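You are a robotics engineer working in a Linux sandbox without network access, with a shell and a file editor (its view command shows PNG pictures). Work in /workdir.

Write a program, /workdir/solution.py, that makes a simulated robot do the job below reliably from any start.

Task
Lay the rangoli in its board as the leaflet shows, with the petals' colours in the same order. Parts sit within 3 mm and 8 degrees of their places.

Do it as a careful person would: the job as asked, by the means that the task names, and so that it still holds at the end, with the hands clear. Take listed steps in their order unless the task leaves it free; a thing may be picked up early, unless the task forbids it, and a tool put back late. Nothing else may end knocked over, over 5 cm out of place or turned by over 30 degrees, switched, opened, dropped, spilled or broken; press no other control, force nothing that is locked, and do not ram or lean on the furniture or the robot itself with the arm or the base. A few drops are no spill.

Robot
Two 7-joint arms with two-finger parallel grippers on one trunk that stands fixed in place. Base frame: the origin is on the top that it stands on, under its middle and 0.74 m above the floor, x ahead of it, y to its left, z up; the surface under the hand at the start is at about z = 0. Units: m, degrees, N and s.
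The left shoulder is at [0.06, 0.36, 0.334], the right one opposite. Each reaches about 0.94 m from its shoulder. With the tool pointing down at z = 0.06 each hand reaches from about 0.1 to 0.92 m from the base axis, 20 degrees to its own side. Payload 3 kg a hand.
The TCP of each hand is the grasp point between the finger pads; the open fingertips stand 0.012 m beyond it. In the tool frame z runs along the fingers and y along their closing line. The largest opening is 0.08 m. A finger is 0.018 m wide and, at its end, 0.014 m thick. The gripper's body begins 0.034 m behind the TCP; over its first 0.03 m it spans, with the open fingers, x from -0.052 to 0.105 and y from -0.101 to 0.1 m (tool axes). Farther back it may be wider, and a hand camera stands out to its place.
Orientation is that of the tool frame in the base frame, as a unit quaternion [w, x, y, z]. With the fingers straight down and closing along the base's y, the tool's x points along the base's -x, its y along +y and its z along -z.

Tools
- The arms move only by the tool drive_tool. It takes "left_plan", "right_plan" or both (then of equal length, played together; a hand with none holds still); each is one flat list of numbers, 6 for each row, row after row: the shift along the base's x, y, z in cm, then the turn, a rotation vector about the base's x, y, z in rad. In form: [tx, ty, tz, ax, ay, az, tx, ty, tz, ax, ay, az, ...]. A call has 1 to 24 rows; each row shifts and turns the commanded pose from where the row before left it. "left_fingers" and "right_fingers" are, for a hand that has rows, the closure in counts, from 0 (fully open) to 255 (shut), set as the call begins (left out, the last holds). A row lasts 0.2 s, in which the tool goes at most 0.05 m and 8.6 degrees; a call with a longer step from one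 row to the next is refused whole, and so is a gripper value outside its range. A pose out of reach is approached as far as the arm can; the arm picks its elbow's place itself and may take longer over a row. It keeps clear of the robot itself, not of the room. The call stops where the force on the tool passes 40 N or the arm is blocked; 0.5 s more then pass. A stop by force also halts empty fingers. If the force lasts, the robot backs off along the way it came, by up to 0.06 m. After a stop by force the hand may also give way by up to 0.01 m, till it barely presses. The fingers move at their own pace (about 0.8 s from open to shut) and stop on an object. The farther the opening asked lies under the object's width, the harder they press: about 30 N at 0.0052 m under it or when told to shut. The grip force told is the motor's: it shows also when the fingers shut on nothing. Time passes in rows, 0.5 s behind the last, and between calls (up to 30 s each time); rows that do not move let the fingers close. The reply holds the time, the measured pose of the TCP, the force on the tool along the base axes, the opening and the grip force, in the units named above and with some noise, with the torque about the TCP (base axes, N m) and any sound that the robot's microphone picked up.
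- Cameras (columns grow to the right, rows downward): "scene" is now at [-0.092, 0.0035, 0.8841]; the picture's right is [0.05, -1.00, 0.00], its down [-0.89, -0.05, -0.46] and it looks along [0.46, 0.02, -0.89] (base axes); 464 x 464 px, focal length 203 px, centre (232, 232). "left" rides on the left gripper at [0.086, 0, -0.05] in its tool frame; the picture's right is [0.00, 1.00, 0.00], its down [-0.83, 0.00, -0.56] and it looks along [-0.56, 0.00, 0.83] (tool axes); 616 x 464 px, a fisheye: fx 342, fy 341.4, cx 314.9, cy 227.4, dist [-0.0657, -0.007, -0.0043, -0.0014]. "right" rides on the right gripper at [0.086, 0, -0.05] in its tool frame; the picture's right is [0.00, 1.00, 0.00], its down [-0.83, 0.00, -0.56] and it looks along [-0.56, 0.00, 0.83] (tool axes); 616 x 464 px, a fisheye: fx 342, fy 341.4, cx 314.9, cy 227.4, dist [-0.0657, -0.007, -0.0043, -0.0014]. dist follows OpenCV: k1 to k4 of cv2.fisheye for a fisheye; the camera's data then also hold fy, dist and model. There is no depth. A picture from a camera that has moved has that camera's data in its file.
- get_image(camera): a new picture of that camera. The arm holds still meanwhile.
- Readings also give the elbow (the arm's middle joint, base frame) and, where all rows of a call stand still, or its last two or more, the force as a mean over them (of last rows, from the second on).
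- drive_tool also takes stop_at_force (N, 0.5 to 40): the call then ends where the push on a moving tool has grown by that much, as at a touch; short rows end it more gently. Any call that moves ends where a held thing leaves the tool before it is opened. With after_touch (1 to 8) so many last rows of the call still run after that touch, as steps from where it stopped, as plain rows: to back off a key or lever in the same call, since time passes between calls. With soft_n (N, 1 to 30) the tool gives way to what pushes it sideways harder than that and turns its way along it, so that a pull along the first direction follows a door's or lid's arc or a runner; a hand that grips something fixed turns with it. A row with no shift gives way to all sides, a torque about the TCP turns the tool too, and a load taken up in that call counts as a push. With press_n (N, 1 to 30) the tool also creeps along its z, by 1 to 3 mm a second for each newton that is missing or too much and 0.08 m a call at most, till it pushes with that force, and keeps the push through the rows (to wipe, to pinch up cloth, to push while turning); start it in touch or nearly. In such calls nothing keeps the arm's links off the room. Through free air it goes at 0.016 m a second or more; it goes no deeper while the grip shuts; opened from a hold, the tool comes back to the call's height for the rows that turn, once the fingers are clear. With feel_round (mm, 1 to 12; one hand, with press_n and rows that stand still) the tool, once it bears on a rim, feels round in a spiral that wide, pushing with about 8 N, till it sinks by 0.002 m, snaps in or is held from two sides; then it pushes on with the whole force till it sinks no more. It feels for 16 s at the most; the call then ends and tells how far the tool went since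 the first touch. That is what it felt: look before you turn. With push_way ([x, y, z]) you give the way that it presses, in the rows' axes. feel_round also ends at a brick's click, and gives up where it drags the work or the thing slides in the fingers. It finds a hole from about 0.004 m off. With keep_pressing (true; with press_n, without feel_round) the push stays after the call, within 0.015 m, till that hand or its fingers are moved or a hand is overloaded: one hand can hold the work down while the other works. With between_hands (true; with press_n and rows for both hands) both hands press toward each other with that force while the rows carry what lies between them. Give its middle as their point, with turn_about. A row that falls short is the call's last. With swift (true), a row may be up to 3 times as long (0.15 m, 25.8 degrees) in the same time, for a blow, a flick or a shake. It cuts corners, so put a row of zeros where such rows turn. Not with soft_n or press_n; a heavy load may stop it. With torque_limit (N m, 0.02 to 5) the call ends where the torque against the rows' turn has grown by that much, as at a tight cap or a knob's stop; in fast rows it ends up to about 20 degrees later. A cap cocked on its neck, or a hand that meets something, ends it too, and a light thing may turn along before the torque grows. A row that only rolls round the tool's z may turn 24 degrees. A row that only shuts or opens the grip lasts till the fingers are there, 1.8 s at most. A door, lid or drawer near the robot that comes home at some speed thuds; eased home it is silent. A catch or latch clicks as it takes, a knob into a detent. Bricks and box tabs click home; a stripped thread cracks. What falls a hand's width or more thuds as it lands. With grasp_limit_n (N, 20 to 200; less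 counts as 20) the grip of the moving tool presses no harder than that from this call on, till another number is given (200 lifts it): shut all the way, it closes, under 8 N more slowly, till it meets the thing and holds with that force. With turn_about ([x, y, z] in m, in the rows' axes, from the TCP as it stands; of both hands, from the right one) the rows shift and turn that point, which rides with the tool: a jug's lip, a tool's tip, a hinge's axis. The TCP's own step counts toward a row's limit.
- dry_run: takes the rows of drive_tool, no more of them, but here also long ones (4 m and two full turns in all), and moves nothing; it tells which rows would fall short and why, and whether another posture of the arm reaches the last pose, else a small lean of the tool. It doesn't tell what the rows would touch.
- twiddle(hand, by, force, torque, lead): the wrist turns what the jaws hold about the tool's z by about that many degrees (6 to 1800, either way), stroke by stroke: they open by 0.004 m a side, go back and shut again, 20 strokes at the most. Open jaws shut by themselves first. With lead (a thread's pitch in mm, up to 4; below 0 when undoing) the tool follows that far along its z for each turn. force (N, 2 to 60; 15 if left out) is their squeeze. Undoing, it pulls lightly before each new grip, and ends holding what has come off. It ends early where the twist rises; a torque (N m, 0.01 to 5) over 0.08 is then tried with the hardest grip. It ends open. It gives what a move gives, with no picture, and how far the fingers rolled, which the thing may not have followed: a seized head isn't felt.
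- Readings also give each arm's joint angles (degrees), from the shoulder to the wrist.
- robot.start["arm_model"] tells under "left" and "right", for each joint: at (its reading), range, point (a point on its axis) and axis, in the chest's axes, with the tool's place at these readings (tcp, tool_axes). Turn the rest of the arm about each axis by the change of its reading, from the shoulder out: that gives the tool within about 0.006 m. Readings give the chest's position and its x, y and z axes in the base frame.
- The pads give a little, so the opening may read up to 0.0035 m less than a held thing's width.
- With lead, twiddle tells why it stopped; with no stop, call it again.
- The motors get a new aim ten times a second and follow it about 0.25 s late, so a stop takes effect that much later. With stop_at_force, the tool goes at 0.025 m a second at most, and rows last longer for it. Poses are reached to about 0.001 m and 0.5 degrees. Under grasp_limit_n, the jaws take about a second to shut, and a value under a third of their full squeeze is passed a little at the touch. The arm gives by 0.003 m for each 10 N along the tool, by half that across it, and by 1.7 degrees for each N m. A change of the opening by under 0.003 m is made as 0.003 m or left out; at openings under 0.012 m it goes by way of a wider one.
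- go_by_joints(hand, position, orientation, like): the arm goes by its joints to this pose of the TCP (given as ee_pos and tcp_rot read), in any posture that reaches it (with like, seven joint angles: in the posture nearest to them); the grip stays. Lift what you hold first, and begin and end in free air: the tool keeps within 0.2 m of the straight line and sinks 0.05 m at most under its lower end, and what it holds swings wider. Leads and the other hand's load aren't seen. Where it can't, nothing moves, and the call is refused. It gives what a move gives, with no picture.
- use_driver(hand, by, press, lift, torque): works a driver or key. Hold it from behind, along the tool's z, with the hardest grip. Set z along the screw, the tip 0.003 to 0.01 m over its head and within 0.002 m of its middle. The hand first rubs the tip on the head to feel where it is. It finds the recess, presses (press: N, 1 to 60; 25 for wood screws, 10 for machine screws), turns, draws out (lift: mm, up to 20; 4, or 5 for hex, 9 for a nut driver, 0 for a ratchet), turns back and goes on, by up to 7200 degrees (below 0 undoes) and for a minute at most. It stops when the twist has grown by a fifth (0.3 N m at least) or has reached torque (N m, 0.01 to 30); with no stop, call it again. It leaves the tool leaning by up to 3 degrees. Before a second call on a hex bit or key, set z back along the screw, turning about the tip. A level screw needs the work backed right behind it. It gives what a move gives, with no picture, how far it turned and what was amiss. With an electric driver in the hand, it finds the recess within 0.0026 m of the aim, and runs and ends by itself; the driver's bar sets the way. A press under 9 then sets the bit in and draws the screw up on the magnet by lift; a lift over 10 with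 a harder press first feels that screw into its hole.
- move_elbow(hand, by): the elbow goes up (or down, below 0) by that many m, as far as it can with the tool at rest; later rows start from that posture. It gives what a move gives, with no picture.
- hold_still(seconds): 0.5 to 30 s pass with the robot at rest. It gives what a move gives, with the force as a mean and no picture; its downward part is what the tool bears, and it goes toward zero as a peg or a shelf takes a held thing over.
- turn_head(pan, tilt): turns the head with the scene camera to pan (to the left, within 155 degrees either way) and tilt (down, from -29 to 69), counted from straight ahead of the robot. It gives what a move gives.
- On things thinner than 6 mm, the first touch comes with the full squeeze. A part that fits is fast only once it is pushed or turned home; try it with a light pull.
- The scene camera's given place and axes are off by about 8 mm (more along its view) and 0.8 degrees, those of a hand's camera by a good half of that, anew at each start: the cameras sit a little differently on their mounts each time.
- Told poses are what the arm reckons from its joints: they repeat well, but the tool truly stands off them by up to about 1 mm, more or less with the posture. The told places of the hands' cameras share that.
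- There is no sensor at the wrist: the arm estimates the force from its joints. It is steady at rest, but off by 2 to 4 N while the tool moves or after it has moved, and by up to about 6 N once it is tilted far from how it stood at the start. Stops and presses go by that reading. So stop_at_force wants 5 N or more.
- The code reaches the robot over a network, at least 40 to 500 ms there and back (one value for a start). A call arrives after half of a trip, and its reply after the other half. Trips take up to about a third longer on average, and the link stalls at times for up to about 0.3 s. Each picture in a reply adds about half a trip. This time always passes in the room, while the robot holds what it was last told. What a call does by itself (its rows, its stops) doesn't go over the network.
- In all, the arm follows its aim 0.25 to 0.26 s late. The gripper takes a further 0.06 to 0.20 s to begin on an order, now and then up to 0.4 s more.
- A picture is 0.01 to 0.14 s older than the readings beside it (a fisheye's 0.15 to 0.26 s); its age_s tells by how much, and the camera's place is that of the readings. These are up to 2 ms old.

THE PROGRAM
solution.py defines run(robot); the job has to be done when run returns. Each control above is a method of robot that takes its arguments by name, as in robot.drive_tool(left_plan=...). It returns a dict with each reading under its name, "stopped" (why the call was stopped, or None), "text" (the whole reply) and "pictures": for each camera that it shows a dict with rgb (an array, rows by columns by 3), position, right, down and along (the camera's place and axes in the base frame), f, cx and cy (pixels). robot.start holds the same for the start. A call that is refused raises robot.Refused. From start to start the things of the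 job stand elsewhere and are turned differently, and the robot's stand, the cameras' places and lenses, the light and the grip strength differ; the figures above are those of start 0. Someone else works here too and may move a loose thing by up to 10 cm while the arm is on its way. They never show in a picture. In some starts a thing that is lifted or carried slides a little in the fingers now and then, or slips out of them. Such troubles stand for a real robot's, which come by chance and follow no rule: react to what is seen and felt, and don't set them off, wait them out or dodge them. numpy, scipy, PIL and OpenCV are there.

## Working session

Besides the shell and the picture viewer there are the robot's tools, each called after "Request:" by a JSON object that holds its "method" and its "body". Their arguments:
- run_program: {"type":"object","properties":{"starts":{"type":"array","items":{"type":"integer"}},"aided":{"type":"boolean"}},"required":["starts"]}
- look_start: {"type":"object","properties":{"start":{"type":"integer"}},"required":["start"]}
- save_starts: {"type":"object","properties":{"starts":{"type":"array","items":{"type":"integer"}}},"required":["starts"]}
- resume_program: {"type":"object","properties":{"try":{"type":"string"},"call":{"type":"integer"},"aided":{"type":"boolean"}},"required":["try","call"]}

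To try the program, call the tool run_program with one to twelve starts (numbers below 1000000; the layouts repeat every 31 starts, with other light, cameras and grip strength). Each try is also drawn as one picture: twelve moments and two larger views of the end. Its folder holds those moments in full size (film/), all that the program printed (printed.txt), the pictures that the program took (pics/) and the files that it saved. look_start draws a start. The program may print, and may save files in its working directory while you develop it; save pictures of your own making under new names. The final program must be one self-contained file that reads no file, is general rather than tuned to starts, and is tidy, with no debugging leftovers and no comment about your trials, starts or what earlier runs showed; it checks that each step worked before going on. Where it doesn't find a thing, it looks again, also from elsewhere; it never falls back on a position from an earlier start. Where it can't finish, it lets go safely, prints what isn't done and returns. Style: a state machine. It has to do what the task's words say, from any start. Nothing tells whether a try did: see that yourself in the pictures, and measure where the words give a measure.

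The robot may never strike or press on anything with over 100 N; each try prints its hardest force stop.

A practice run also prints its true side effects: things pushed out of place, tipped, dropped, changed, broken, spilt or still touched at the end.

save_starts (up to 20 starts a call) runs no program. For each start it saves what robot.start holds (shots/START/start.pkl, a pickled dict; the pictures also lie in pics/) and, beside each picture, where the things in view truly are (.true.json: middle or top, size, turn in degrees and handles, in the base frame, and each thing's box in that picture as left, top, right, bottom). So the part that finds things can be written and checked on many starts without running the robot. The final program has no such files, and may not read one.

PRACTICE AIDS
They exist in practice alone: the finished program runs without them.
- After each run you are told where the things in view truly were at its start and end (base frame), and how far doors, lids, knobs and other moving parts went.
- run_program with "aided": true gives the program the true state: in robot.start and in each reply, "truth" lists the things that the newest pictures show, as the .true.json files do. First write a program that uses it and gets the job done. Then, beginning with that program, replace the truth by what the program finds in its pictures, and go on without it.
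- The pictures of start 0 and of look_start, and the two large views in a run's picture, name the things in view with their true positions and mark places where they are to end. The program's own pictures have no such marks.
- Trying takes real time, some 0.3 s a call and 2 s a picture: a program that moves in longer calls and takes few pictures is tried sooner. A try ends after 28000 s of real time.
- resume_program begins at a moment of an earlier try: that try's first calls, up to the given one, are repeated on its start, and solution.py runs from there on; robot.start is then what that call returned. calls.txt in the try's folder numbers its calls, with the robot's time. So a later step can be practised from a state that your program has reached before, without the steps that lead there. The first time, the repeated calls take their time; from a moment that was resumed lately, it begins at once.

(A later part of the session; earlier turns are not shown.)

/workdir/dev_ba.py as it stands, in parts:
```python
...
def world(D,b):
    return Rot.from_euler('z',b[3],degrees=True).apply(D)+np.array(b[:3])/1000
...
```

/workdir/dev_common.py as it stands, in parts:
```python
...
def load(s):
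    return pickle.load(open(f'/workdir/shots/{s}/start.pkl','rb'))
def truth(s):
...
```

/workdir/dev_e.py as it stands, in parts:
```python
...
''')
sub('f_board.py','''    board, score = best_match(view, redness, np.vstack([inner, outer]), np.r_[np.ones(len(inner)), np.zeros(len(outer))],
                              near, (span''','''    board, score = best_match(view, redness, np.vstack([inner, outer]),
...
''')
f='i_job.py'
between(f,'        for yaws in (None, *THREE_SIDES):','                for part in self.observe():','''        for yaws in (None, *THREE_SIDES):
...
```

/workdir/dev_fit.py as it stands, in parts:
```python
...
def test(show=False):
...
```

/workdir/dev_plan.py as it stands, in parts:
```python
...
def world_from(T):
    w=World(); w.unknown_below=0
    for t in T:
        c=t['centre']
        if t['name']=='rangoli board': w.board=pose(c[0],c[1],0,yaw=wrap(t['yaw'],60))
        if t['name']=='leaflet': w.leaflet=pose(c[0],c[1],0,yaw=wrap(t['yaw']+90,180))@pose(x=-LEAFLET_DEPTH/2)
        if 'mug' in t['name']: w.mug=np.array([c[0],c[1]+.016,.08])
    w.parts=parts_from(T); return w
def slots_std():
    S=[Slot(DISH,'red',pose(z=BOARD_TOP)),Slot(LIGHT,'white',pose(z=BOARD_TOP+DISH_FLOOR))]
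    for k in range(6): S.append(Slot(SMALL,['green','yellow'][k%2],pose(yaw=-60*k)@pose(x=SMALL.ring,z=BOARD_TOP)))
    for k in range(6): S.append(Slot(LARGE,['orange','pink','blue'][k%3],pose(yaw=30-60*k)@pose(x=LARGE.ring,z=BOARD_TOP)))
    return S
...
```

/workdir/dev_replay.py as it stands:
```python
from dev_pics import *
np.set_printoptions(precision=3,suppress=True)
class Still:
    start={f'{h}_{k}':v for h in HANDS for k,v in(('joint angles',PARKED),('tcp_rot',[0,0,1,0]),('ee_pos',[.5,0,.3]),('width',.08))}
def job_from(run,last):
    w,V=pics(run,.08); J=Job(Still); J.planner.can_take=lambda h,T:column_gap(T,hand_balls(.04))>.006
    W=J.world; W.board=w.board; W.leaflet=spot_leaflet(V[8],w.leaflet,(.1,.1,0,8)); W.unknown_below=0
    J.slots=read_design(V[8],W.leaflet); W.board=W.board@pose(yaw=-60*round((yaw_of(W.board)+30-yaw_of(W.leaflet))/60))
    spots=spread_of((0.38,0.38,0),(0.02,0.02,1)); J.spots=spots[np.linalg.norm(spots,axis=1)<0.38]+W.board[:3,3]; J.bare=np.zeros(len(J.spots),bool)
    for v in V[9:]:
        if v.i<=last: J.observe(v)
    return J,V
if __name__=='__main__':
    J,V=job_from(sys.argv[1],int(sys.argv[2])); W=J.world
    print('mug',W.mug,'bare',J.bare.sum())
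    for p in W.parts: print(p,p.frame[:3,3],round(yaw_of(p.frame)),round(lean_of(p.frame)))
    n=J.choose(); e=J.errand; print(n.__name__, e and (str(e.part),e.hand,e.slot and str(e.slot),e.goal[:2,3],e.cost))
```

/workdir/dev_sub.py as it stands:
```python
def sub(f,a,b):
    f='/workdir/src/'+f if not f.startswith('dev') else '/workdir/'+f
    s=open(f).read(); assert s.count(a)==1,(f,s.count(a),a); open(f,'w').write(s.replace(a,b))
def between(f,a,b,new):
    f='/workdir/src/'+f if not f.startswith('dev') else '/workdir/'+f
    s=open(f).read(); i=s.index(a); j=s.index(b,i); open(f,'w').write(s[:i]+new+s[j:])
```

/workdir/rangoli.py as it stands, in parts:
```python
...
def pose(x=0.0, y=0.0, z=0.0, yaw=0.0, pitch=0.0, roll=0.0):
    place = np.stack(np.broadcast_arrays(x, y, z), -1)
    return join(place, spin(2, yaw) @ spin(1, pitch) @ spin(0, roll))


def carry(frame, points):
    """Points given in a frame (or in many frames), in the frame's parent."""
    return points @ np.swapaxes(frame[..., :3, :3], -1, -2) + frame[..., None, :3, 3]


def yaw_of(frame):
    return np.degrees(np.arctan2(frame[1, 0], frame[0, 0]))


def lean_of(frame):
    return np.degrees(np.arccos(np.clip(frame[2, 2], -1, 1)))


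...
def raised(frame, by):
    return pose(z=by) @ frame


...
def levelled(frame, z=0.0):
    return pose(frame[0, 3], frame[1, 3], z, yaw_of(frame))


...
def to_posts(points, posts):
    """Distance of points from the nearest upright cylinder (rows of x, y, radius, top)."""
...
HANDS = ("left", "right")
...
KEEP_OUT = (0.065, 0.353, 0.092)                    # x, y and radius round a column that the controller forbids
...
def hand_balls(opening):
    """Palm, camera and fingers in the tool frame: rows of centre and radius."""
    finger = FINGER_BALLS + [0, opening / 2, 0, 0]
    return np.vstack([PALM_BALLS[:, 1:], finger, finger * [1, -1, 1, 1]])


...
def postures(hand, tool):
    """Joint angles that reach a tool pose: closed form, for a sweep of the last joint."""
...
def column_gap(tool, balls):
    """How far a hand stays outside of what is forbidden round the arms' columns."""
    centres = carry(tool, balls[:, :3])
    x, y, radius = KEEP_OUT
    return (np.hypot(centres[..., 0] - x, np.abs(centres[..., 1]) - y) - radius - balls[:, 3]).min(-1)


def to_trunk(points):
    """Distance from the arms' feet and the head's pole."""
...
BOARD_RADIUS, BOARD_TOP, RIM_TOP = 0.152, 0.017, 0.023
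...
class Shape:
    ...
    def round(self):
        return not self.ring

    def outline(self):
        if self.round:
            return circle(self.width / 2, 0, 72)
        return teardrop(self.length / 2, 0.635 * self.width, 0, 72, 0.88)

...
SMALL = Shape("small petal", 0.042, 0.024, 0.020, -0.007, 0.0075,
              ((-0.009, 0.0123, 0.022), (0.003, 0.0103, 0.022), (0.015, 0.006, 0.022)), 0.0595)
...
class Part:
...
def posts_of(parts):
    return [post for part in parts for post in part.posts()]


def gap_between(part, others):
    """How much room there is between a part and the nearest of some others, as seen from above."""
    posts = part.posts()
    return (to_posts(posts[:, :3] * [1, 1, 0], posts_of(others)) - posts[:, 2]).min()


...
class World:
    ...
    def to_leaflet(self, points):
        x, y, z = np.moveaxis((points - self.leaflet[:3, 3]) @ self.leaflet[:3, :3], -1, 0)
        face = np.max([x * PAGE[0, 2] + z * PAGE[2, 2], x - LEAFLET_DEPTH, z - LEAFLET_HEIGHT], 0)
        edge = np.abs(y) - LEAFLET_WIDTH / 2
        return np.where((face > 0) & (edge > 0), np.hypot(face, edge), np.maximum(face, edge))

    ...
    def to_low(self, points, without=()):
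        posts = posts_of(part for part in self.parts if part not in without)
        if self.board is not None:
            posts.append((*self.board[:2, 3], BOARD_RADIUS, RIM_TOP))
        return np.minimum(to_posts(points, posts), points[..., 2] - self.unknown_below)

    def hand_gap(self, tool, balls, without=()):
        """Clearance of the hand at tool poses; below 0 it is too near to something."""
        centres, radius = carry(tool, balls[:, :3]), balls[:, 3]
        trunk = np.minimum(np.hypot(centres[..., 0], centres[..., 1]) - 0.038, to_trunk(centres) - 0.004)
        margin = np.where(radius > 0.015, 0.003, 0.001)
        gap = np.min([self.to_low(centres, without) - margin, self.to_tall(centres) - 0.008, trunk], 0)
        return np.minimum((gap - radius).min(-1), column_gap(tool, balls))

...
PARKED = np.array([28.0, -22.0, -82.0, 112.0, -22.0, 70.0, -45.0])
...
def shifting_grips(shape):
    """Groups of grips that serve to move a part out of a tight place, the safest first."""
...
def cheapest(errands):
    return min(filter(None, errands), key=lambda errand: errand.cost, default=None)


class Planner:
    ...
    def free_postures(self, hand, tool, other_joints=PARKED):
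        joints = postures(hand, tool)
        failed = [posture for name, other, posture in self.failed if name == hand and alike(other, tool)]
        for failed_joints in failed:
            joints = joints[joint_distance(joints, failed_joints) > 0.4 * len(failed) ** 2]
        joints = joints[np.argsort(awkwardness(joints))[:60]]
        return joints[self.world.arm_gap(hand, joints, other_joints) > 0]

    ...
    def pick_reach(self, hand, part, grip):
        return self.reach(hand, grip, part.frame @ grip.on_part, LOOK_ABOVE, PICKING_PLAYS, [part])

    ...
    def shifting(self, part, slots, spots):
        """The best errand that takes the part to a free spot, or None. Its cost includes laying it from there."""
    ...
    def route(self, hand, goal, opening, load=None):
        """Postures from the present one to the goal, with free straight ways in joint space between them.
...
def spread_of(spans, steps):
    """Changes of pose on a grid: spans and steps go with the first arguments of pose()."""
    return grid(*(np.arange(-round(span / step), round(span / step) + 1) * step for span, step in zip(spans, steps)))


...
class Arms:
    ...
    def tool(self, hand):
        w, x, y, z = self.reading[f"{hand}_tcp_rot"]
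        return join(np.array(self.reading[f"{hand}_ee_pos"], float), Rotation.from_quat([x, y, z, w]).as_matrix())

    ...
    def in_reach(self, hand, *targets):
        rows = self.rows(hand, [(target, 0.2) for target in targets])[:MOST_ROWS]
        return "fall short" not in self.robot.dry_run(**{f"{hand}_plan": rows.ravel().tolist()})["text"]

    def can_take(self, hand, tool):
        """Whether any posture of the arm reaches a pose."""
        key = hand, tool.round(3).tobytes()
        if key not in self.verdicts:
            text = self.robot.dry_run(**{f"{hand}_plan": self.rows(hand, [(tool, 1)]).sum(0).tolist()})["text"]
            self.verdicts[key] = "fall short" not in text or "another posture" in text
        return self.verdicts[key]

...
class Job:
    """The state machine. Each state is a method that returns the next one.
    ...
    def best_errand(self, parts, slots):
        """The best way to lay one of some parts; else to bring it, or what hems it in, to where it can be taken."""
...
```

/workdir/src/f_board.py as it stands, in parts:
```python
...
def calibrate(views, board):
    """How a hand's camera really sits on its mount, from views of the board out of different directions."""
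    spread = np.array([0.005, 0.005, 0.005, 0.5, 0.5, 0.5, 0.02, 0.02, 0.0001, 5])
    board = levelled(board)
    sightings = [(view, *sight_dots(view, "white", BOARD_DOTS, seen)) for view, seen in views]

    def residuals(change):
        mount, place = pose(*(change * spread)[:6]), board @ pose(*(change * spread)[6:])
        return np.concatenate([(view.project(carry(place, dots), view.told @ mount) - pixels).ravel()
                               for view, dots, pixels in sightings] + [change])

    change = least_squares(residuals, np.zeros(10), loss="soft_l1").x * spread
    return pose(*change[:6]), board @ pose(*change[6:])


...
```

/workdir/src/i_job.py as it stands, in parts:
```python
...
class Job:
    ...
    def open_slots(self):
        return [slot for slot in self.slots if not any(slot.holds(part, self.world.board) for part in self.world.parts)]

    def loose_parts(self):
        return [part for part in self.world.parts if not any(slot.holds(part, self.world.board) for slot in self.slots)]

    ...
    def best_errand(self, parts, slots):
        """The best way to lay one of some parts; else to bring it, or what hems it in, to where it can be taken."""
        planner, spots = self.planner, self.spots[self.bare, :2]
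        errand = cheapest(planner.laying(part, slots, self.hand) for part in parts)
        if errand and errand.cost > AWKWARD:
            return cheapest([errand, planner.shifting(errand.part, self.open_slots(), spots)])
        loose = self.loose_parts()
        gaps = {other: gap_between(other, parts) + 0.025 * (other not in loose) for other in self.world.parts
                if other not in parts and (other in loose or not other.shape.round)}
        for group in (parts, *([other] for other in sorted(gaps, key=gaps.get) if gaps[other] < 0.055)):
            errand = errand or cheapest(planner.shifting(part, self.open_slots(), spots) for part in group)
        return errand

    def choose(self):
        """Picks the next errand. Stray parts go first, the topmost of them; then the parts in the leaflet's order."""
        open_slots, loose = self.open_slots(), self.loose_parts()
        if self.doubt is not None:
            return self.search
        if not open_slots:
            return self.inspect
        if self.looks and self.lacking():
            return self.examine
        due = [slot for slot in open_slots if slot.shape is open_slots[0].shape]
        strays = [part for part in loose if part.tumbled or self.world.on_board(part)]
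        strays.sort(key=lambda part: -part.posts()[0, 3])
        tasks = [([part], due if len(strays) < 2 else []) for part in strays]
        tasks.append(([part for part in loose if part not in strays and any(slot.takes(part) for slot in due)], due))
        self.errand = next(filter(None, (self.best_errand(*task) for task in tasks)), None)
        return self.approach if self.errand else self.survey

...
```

```bash
cd /workdir && python - <<'EOF'
from dev_sub import *
sub('f_board.py','''    return pose(*change[:6]), board @ pose(*change[6:])''','''    return pose(*change[:6]), levelled(board @ pose(*change[6:]))''')
between('i_job.py','''        loose = self.loose_parts()
        gaps =''','''    def choose(self):''','''        errand = errand or cheapest(planner.shifting(part, self.open_slots(), spots) for part in parts)
        loose, far_spots = self.loose_parts(), spots[to_posts(self.spots[self.bare], posts_of(parts)) > 0.1]
        gaps = {other: gap_between(other, parts) + 0.025 * (other not in loose) for other in self.world.parts
                if other not in parts and (other in loose or not other.shape.round)}
        for other in sorted(gaps, key=gaps.get):
            if not errand and gaps[other] < 0.055:
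                errand = planner.shifting(other, self.open_slots(), far_spots)
        return errand

''')
EOF
sh build.sh; OMP_NUM_THREADS=1 python dev_replay.py 028_start115 73 | tail -1; grep -c dry_run runs/028_start71/calls.txt; awk '{printf "%s ", substr($4,1,3)}' runs/028_start71/calls.txt | cut -c 780-1100; echo; cat dev_probe.py | head -50; cat > /tmp/t6.py <<'EOF'
import sys; sys.path.insert(0,'/workdir')
from dev_plan import *
from collections import Counter
w=world_from(truth(9)); p=Part(SMALL,'green',pose(.148,-.283,0,163)); w.parts=[p]; P=Planner(w,lambda h:PARKED,lambda h,T:True)
rows=[]
for G in shifting_grips(SMALL):
    g=G[0]; T=p.frame@g.on_part; b=hand_balls(g.width+.005); col=np.array([T,raised(T,.012),raised(T,.03)])
    c=column_gap(T,b); hg=w.hand_gap(col,b,[p]).min()
    rows.append((c,hg,round(180-lean_of(T)),round(yaw_of(g.on_part)),g.width,[len(postures(h,T)) for h in HANDS],[len(P.free_postures(h,T)) for h in HANDS],[P.pick_reach(h,p,g) is not None for h in HANDS]))
for r in sorted(rows,key=lambda r:-r[0])[:14]: print(np.array(r[:5]),r[5:])
EOF
OMP_NUM_THREADS=1 python /tmp/t6.py
```

```text
approach ('red lamp dish', 'right', 'red lamp dish in the middle', array([0.385, 0.193]), np.float64(0.9768995579754784))
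21
 get go_ go_ get go_ go_ get go_ go_ get go_ get go_ get go_ go_ get go_ go_ go_ get go_ get go_ get go_ get go_ get go_ get go_ get go_ get go_ go_ go_ go_ get go_ get go_ get go_ get go_ get go_ go_ get go_ get go_ go_ get go_ get go_ get go_ get go_ get go_ get go_ get go_ get go_ get go_ get go_ get go_ get go_ get 

import sys,pickle,time
sys.path.insert(0,'/workdir')
import rangoli
from rangoli import *
def run(robot):
    A=Arms(robot); job=Job(robot); A=job.arms; job.stand_back(); rng=np.random.default_rng(int(abs(robot.start['left_ee_pos'][0])*1e4)); w=World(); w.unknown_below=0
    out=[]; t0=time.time()
    for hand,op in (('left',.04),('right',.04),('left',.07)):
        job.world.unknown_below=.1
        q=postures(hand,pose(.3,0,.16)@DOWNWARD); job.travel(hand,q[awkwardness(q).argmin()]); A.fingers(hand,op); n=0
        while n<260:
            kind=rng.choice(3,p=[.55,.3,.15]); c=[SHOULDER[OTHER[hand]][:2],SHOULDER[hand][:2],np.zeros(2)][kind]
            r=rng.uniform(*[(.1,.19),(.1,.21),(.07,.16)][kind]); a=np.radians(rng.uniform(-85,85)); p=c+r*np.array([np.cos(a),np.sin(a)])
            T=pose(*p,.018,yaw=rng.uniform(0,360),pitch=rng.choice([0,0,15,-15,-28,30,45]))@DOWNWARD
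            b=hand_balls(op); C=carry(T,b[:,:3]); g=(to_trunk(C)-b[:,3]).min()
            col=(np.hypot(C[:,0]-.06,abs(C[:,1])-.36)-b[:,3]).min()
            if g<0 or col<.065 or (g>.055 and col>.125): continue
            q=postures(hand,T)
            if len(q)<3 or (w.arm_gap(hand,q,PARKED)>-.015).sum()<2: continue
            last=A.aim[hand]; up=raised(T,.06)
            rows=np.r_[(up-last)[:3,3]*100,Rotation.from_matrix(T[:3,:3]@last[:3,:3].T).as_rotvec(),0,0,-6,0,0,0]
            t=robot.dry_run(**{hand+'_plan':rows.tolist()})['text']; out.append((hand,op,kind,T,t,A.joints(OTHER[hand]))); n+=1
        pickle.dump(out,open('probe.pkl','wb'))
    print(time.time()-t0)
[   0.007   -0.02    30.    -130.       0.029] ([66, 0], [56, 0], [False, False])
[   0.007   -0.02    30.    -140.       0.027] ([60, 0], [49, 0], [False, False])
[   0.007   -0.02    30.    -120.       0.032] ([72, 0], [60, 0], [False, False])
[   0.007   -0.02    30.    -150.       0.026] ([54, 0], [42, 0], [False, False])
[   0.006   -0.02    30.    -110.       0.034] ([80, 0], [59, 0], [False, False])
[   0.005   -0.001   30.    -100.       0.039] ([92, 0], [60, 0], [False, False])
[   0.004   -0.02    30.    -160.       0.025] ([48, 0], [35, 0], [False, False])
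[   0.004   -0.02    30.    -140.       0.029] ([60, 0], [47, 0], [False, False])
[   0.004   -0.02    30.    -130.       0.031] ([66, 0], [54, 0], [False, False])
[   0.003   -0.02    30.    -150.       0.027] ([54, 0], [41, 0], [False, False])
[   0.003   -0.02    30.    -120.       0.034] ([72, 0], [58, 0], [False, False])
[   0.002   -0.019   30.    -110.       0.038] ([80, 0], [57, 0], [False, False])
[   0.      -0.008   24.    -150.       0.026] ([51, 38], [37, 38], [False, False])
[   0.      -0.008   24.    -160.       0.025] ([49, 45], [32, 45], [False, False])
```

```bash
cd /workdir && ls runs/*/probe.pkl; cat > /tmp/t7.py <<'EOF'
import sys,glob,pickle; sys.path.insert(0,'/workdir')
from dev_plan import *
from collections import Counter
R=[r for f in glob.glob('runs/*/probe.pkl') for r in pickle.load(open(f,'rb'))]
print(len(R)); import re
print(Counter(re.sub(r'[-\d.]+','#',r[4])[:210] for r in R).most_common(7))
for kind in(0,1):
    A=[]
    for h,op,k,T,t,q in R:
        if k!=kind: continue
        b=hand_balls(op); C=carry(T,b[:,:3]); g=np.hypot(C[:,0]-KEEP_OUT[0],abs(C[:,1])-KEEP_OUT[1])-KEEP_OUT[2]-b[:,3]
        A.append((g.min(),g.argmin(),'fall short' not in t or 'another posture' in t))
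    A=np.array(A); print('kind',kind)
    for lo in np.arange(-.03,.02,.005):
        m=(A[:,0]>=lo)&(A[:,0]<lo+.005)
        print('  %.3f'%lo,m.sum(),int(A[m,2].sum()),dict(Counter((int(i),int(o)) for _,i,o in A[m])) if -.016<lo<.004 else '')
D=[]
for s in range(31):
    w=world_from(truth(s))
    for p in w.parts:
        o=carry(p.frame,p.shape.outline())+[0,0,.01]
        D.append((to_trunk(o).min(),np.hypot(p.frame[0,3]-.06,abs(p.frame[1,3])-.36),np.hypot(*p.frame[:2,3]),*p.frame[:2,3],p.shape.length))
print(np.array(sorted(D))[:12])
EOF
OMP_NUM_THREADS=1 python /tmp/t7.py
```

```text
runs/007_start0/probe.pkl
runs/014_start0/probe.pkl
runs/014_start2/probe.pkl
runs/014_start6/probe.pkl
2379Traceback (most recent call last):
  File "/tmp/t7.py", line 6, in <module>
    print(Counter(re.sub(r'[-\d.]+','#',r[4])[:210] for r in R).most_common(7))
          ~~~~~~~^^^^^^^^^^^^^^^^^^^^^^^^^^^^^^^^^^^^^^^^^^^^^^
    self.update(iterable, **kwds)
    ~~~~~~~~~~~^^^^^^^^^^^^^^^^^^
    _count_elements(self, iterable)
    ~~~~~~~~~~~~~~~^^^^^^^^^^^^^^^^
  File "/tmp/t7.py", line 6, in <genexpr>
    print(Counter(re.sub(r'[-\d.]+','#',r[4])[:210] for r in R).most_common(7))
                  ~~~~~~^^^^^^^^^^^^^^^^^^^^^
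    return _compile(pattern, flags).sub(repl, string, count)
           ~~~~~~~~~~~~~~~~~~~~~~~~~~~~^^^^^^^^^^^^^^^^^^^^^
TypeError: cannot use a string pattern on a bytes-like object
```

```bash
cd /workdir && sed -i "s#runs/\*/probe.pkl#runs/014*/probe.pkl#" /tmp/t7.py && OMP_NUM_THREADS=1 python /tmp/t7.py
```

```text
2340
[('every row is in reach', 480), ("left hand would fall short: row #, # (row #: the arm would meet the robot's body; short by # m and # degrees; no clear posture reaches the last pose from here; it does with the tool turned by [#, #, #] degrees ", 352), ('left hand would fall short: row #, # (row #: joint # at its end (# is at the shoulder); short by # m and # degrees; no clear posture reaches the last pose from here; it does with the tool turned by [#, #, #] de', 294), ('left hand would fall short: row #, # (row #: joint # at its end (# is at the shoulder); short by # m and # degrees; another posture of the arm reaches the last pose)', 213), ("right hand would fall short: row #, # (row #: the arm would meet the robot's body; short by # m and # degrees; no clear posture reaches the last pose from here; it does with the tool turned by [#, #, #] degrees", 190), ('right hand would fall short: row #, # (row #: joint # at its end (# is at the shoulder); short by # m and # degrees; no clear posture reaches the last pose from here; it does with the tool turned by [#, #, #] d', 140), ("left hand would fall short: row #, # (row #: the arm would meet the robot's body; short by # m and # degrees; another posture of the arm reaches the last pose)", 130)]
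kind 0
  -0.030 84 0 
  -0.025 112 0 
  -0.020 116 0 
  -0.015 106 0 {(9, 0): 7, (2, 0): 21, (18, 0): 18, (5, 0): 16, (23, 0): 1, (19, 0): 14, (10, 0): 15, (3, 0): 5, (4, 0): 6, (33, 0): 2, (37, 0): 1}
  -0.010 97 4 {(2, 0): 13, (10, 0): 8, (18, 0): 22, (5, 0): 12, (19, 0): 21, (9, 0): 7, (33, 0): 4, (2, 1): 2, (27, 0): 2, (4, 1): 1, (3, 0): 2, (23, 0): 1, (37, 0): 1, (3, 1): 1}
  -0.005 89 21 {(23, 0): 6, (3, 1): 3, (2, 1): 15, (19, 0): 19, (2, 0): 4, (9, 0): 6, (5, 0): 5, (18, 0): 15, (10, 0): 10, (5, 1): 2, (4, 1): 1, (33, 0): 1, (4, 0): 1, (27, 0): 1}
  0.000 70 23 {(10, 0): 10, (19, 0): 23, (10, 1): 2, (2, 1): 13, (18, 0): 4, (5, 1): 4, (0, 0): 4, (19, 1): 2, (27, 1): 1, (9, 0): 4, (2, 0): 1, (9, 1): 1, (23, 0): 1}
  0.005 72 59 
  0.010 65 63 
  0.015 54 52 
kind 1
  -0.030 41 0 
  -0.025 61 0 
  -0.020 88 0 
  -0.015 109 0 {(5, 0): 18, (2, 0): 32, (4, 0): 3, (10, 0): 14, (9, 0): 13, (18, 0): 12, (19, 0): 8, (33, 0): 3, (3, 0): 5, (23, 0): 1}
  -0.010 105 0 {(9, 0): 18, (5, 0): 20, (18, 0): 17, (10, 0): 15, (4, 0): 2, (19, 0): 8, (2, 0): 21, (3, 0): 2, (23, 0): 1, (27, 0): 1}
  -0.005 87 15 {(19, 0): 4, (2, 1): 11, (9, 0): 11, (18, 0): 16, (10, 0): 9, (2, 0): 15, (3, 1): 2, (3, 0): 2, (5, 0): 13, (4, 0): 1, (9, 1): 1, (23, 0): 1, (5, 1): 1}
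  0.000 100 44 {(2, 1): 24, (5, 1): 6, (19, 1): 2, (5, 0): 9, (10, 0): 14, (9, 0): 6, (18, 0): 15, (9, 1): 6, (19, 0): 9, (3, 1): 3, (23, 0): 1, (37, 1): 1, (33, 0): 1, (10, 1): 1, (18, 1): 1, (4, 0): 1}
  0.005 97 90 
  0.010 74 73 
  0.015 59 59 
[[ 0.024  0.354  0.101  0.101  0.008  0.067]
 [ 0.024  0.123  0.262  0.098 -0.243  0.042]
 [ 0.028  0.324  0.105  0.098 -0.038  0.067]
 [ 0.032  0.325  0.1    0.093  0.037  0.036]
 [ 0.035  0.324  0.117  0.11   0.04   0.067]
 [ 0.037  0.127  0.279  0.123 -0.25   0.036]
 [ 0.043  0.255  0.123  0.065  0.105  0.067]
 [ 0.043  0.141  0.373  0.195 -0.318  0.052]
 [ 0.044  0.132  0.302  0.149 -0.263  0.042]
 [ 0.045  0.15   0.239  0.103 -0.216  0.042]
 [ 0.045  0.15   0.234  0.094 -0.214  0.042]
 [ 0.046  0.14   0.33   0.175  0.28   0.067]]
```

```bash
cd /workdir && nproc && cat > dev_moved.py <<'EOF'
"""can every part be taken after it has been moved to somewhere tight?"""
import sys,time,pickle
from dev_plan import *
from multiprocessing import Pool
def cases(n,seed=0):
    rng=np.random.default_rng(seed); out=[]; W=[world_from(truth(s)) for s in range(31)]
    while len(out)<n:
        s=rng.integers(31); w=W[s]; k=rng.integers(len(w.parts)); p=w.parts[k]
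        a=rng.uniform(0,2*np.pi); d=rng.uniform(.03,.1); f=pose(p.frame[0,3]+d*np.cos(a),p.frame[1,3]+d*np.sin(a),0,rng.uniform(0,360))
        o=carry(f,p.shape.outline())+[0,0,.01]; mug=w.mug if w.mug is not None else np.array([.68,w.board[1,3]+.53,.08])
        g=dict(trunk=to_trunk(o).min(),low=w.to_low(o*[1,1,0]+[0,0,.0199],[p]).min(),tall=min(w.to_leaflet(o).min(),to_posts(o,[(*mug[:2],.05,.08)]).min()))
        g['low']=to_posts(o,posts_of(q for q in w.parts if q is not p)+[(*w.board[:2,3],BOARD_RADIUS,RIM_TOP)]).min()
        if g['trunk']<.018 or g['low']<.008 or g['tall']<.01 or f[0,3]<.03 or f[0,3]>.72: continue
        if g['trunk']<.05 or (g['tall']<.04 and rng.random()<.5) or rng.random()<.01: out.append((s,k,f,g))
    return out
def can(h,T): return column_gap(T,hand_balls(.04))>.005
def solve(c):
    s,k,f,g=c; w=world_from(truth(s)); p=w.parts[k]; p.frame=f; S=slots_std()
    w.mug=w.mug if w.mug is not None else np.array([.68,w.board[1,3]+.53,.08])
    J=Job.__new__(Job); J.world=w; J.planner=Planner(w,lambda h:PARKED,can); J.slots=S; J.hand='right'
    sp=spread_of((.38,.38,0),(.02,.02,1)); J.spots=sp[np.linalg.norm(sp,axis=1)<.38]+w.board[:3,3]; J.bare=(J.spots[:,0]>.05)&(J.spots[:,0]<.66)
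    t=time.process_time(); n=0
    while n<4:
        e=J.best_errand([p],[x for x in S if x.shape is p.shape]); n+=1
        if not e or e.part is p: break
        e.part.frame=e.goal
    ok=bool(e) and e.part is p
    if ok: ok=J.planner.route(e.hand,e.pick_joints,.08) is not None or 'noroute'
    return ok,n,time.process_time()-t,e and (e.hand,round(180-lean_of(e.pick.tool)),round(e.pick.tool[2,3]*1e3),bool(e.slot))
if __name__=='__main__':
    C=cases(int(sys.argv[1]),int(sys.argv[2]) if len(sys.argv)>2 else 0)
    with Pool() as pool: R=pool.map(solve,C,1)
    pickle.dump((C,R),open('/tmp/moved.pkl','wb'))
    for name,test in(('column',lambda c:c[3]['trunk']<.05 and abs(c[2][1,3])>.18),('pole',lambda c:c[3]['trunk']<.05 and abs(c[2][1,3])<=.18),('tall',lambda c:c[3]['trunk']>=.05 and c[3]['tall']<.04),('other',lambda c:c[3]['trunk']>=.05 and c[3]['tall']>=.04)):
        X=[(c,r) for c,r in zip(C,R) if test(c)]; print(name,len(X),'fail',sum(r[0] is not True for c,r in X),'time max %.0f mean %.1f'%(max(r[2] for c,r in X),np.mean([r[2] for c,r in X])))
        for c,r in [x for x in X if x[1][0] is not True][:12]: print('   ',c[0],world_from(truth(c[0])).parts[c[1]].shape.name,c[2][:2,3],round(yaw_of(c[2])),{k:round(float(v)*1e3) for k,v in c[3].items()},r[0])
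EOF
time OMP_NUM_THREADS=1 python dev_moved.py 300
```

```text
2
Still running in the background as job /tmp/bash_jobs.1000/23afbae447cd (pid 10197).
```

```bash
cd /workdir && cat /tmp/bash_jobs.1000/23afbae447cd/stdout | tail -40; cat /tmp/bash_jobs.1000/23afbae447cd/rc; ls; wc -l src/*.py
```

```text
2
__pycache__
build.sh
dev_a.py
dev_aligns.py
dev_ba.py
dev_body.py
dev_catch.py
dev_chk.py
dev_common.py
dev_data.py
dev_drops.py
dev_e.py
dev_eval.py
dev_exp.py
dev_find.py
dev_fit.py
dev_fit6.py
dev_held.py
dev_inject.py
dev_kin.py
dev_log.py
dev_moved.py
dev_off.py
dev_old_aided.py
dev_pics.py
dev_plan.py
dev_probe.py
dev_ref.py
dev_replay.py
dev_run.py
dev_score.py
dev_shape.py
dev_shape2.py
dev_show.sh
dev_slips.py
dev_sub.py
dev_t.py
dev_t2.py
dev_t3.py
dev_t4.py
dev_t5.py
dev_tum.py
pics
rangoli.py
runs
shots
solution.py
src
start0
   111 src/a_geometry.py
   130 src/b_robot.py
   169 src/c_things.py
    82 src/d_view.py
   410 src/e_planner.py
   186 src/f_board.py
   300 src/g_parts.py
    93 src/g_tumbled.py
    98 src/h_arms.py
   522 src/i_job.py
  2101 totalcat: /tmp/bash_jobs.1000/23afbae447cd/rc: No such file or directory
```

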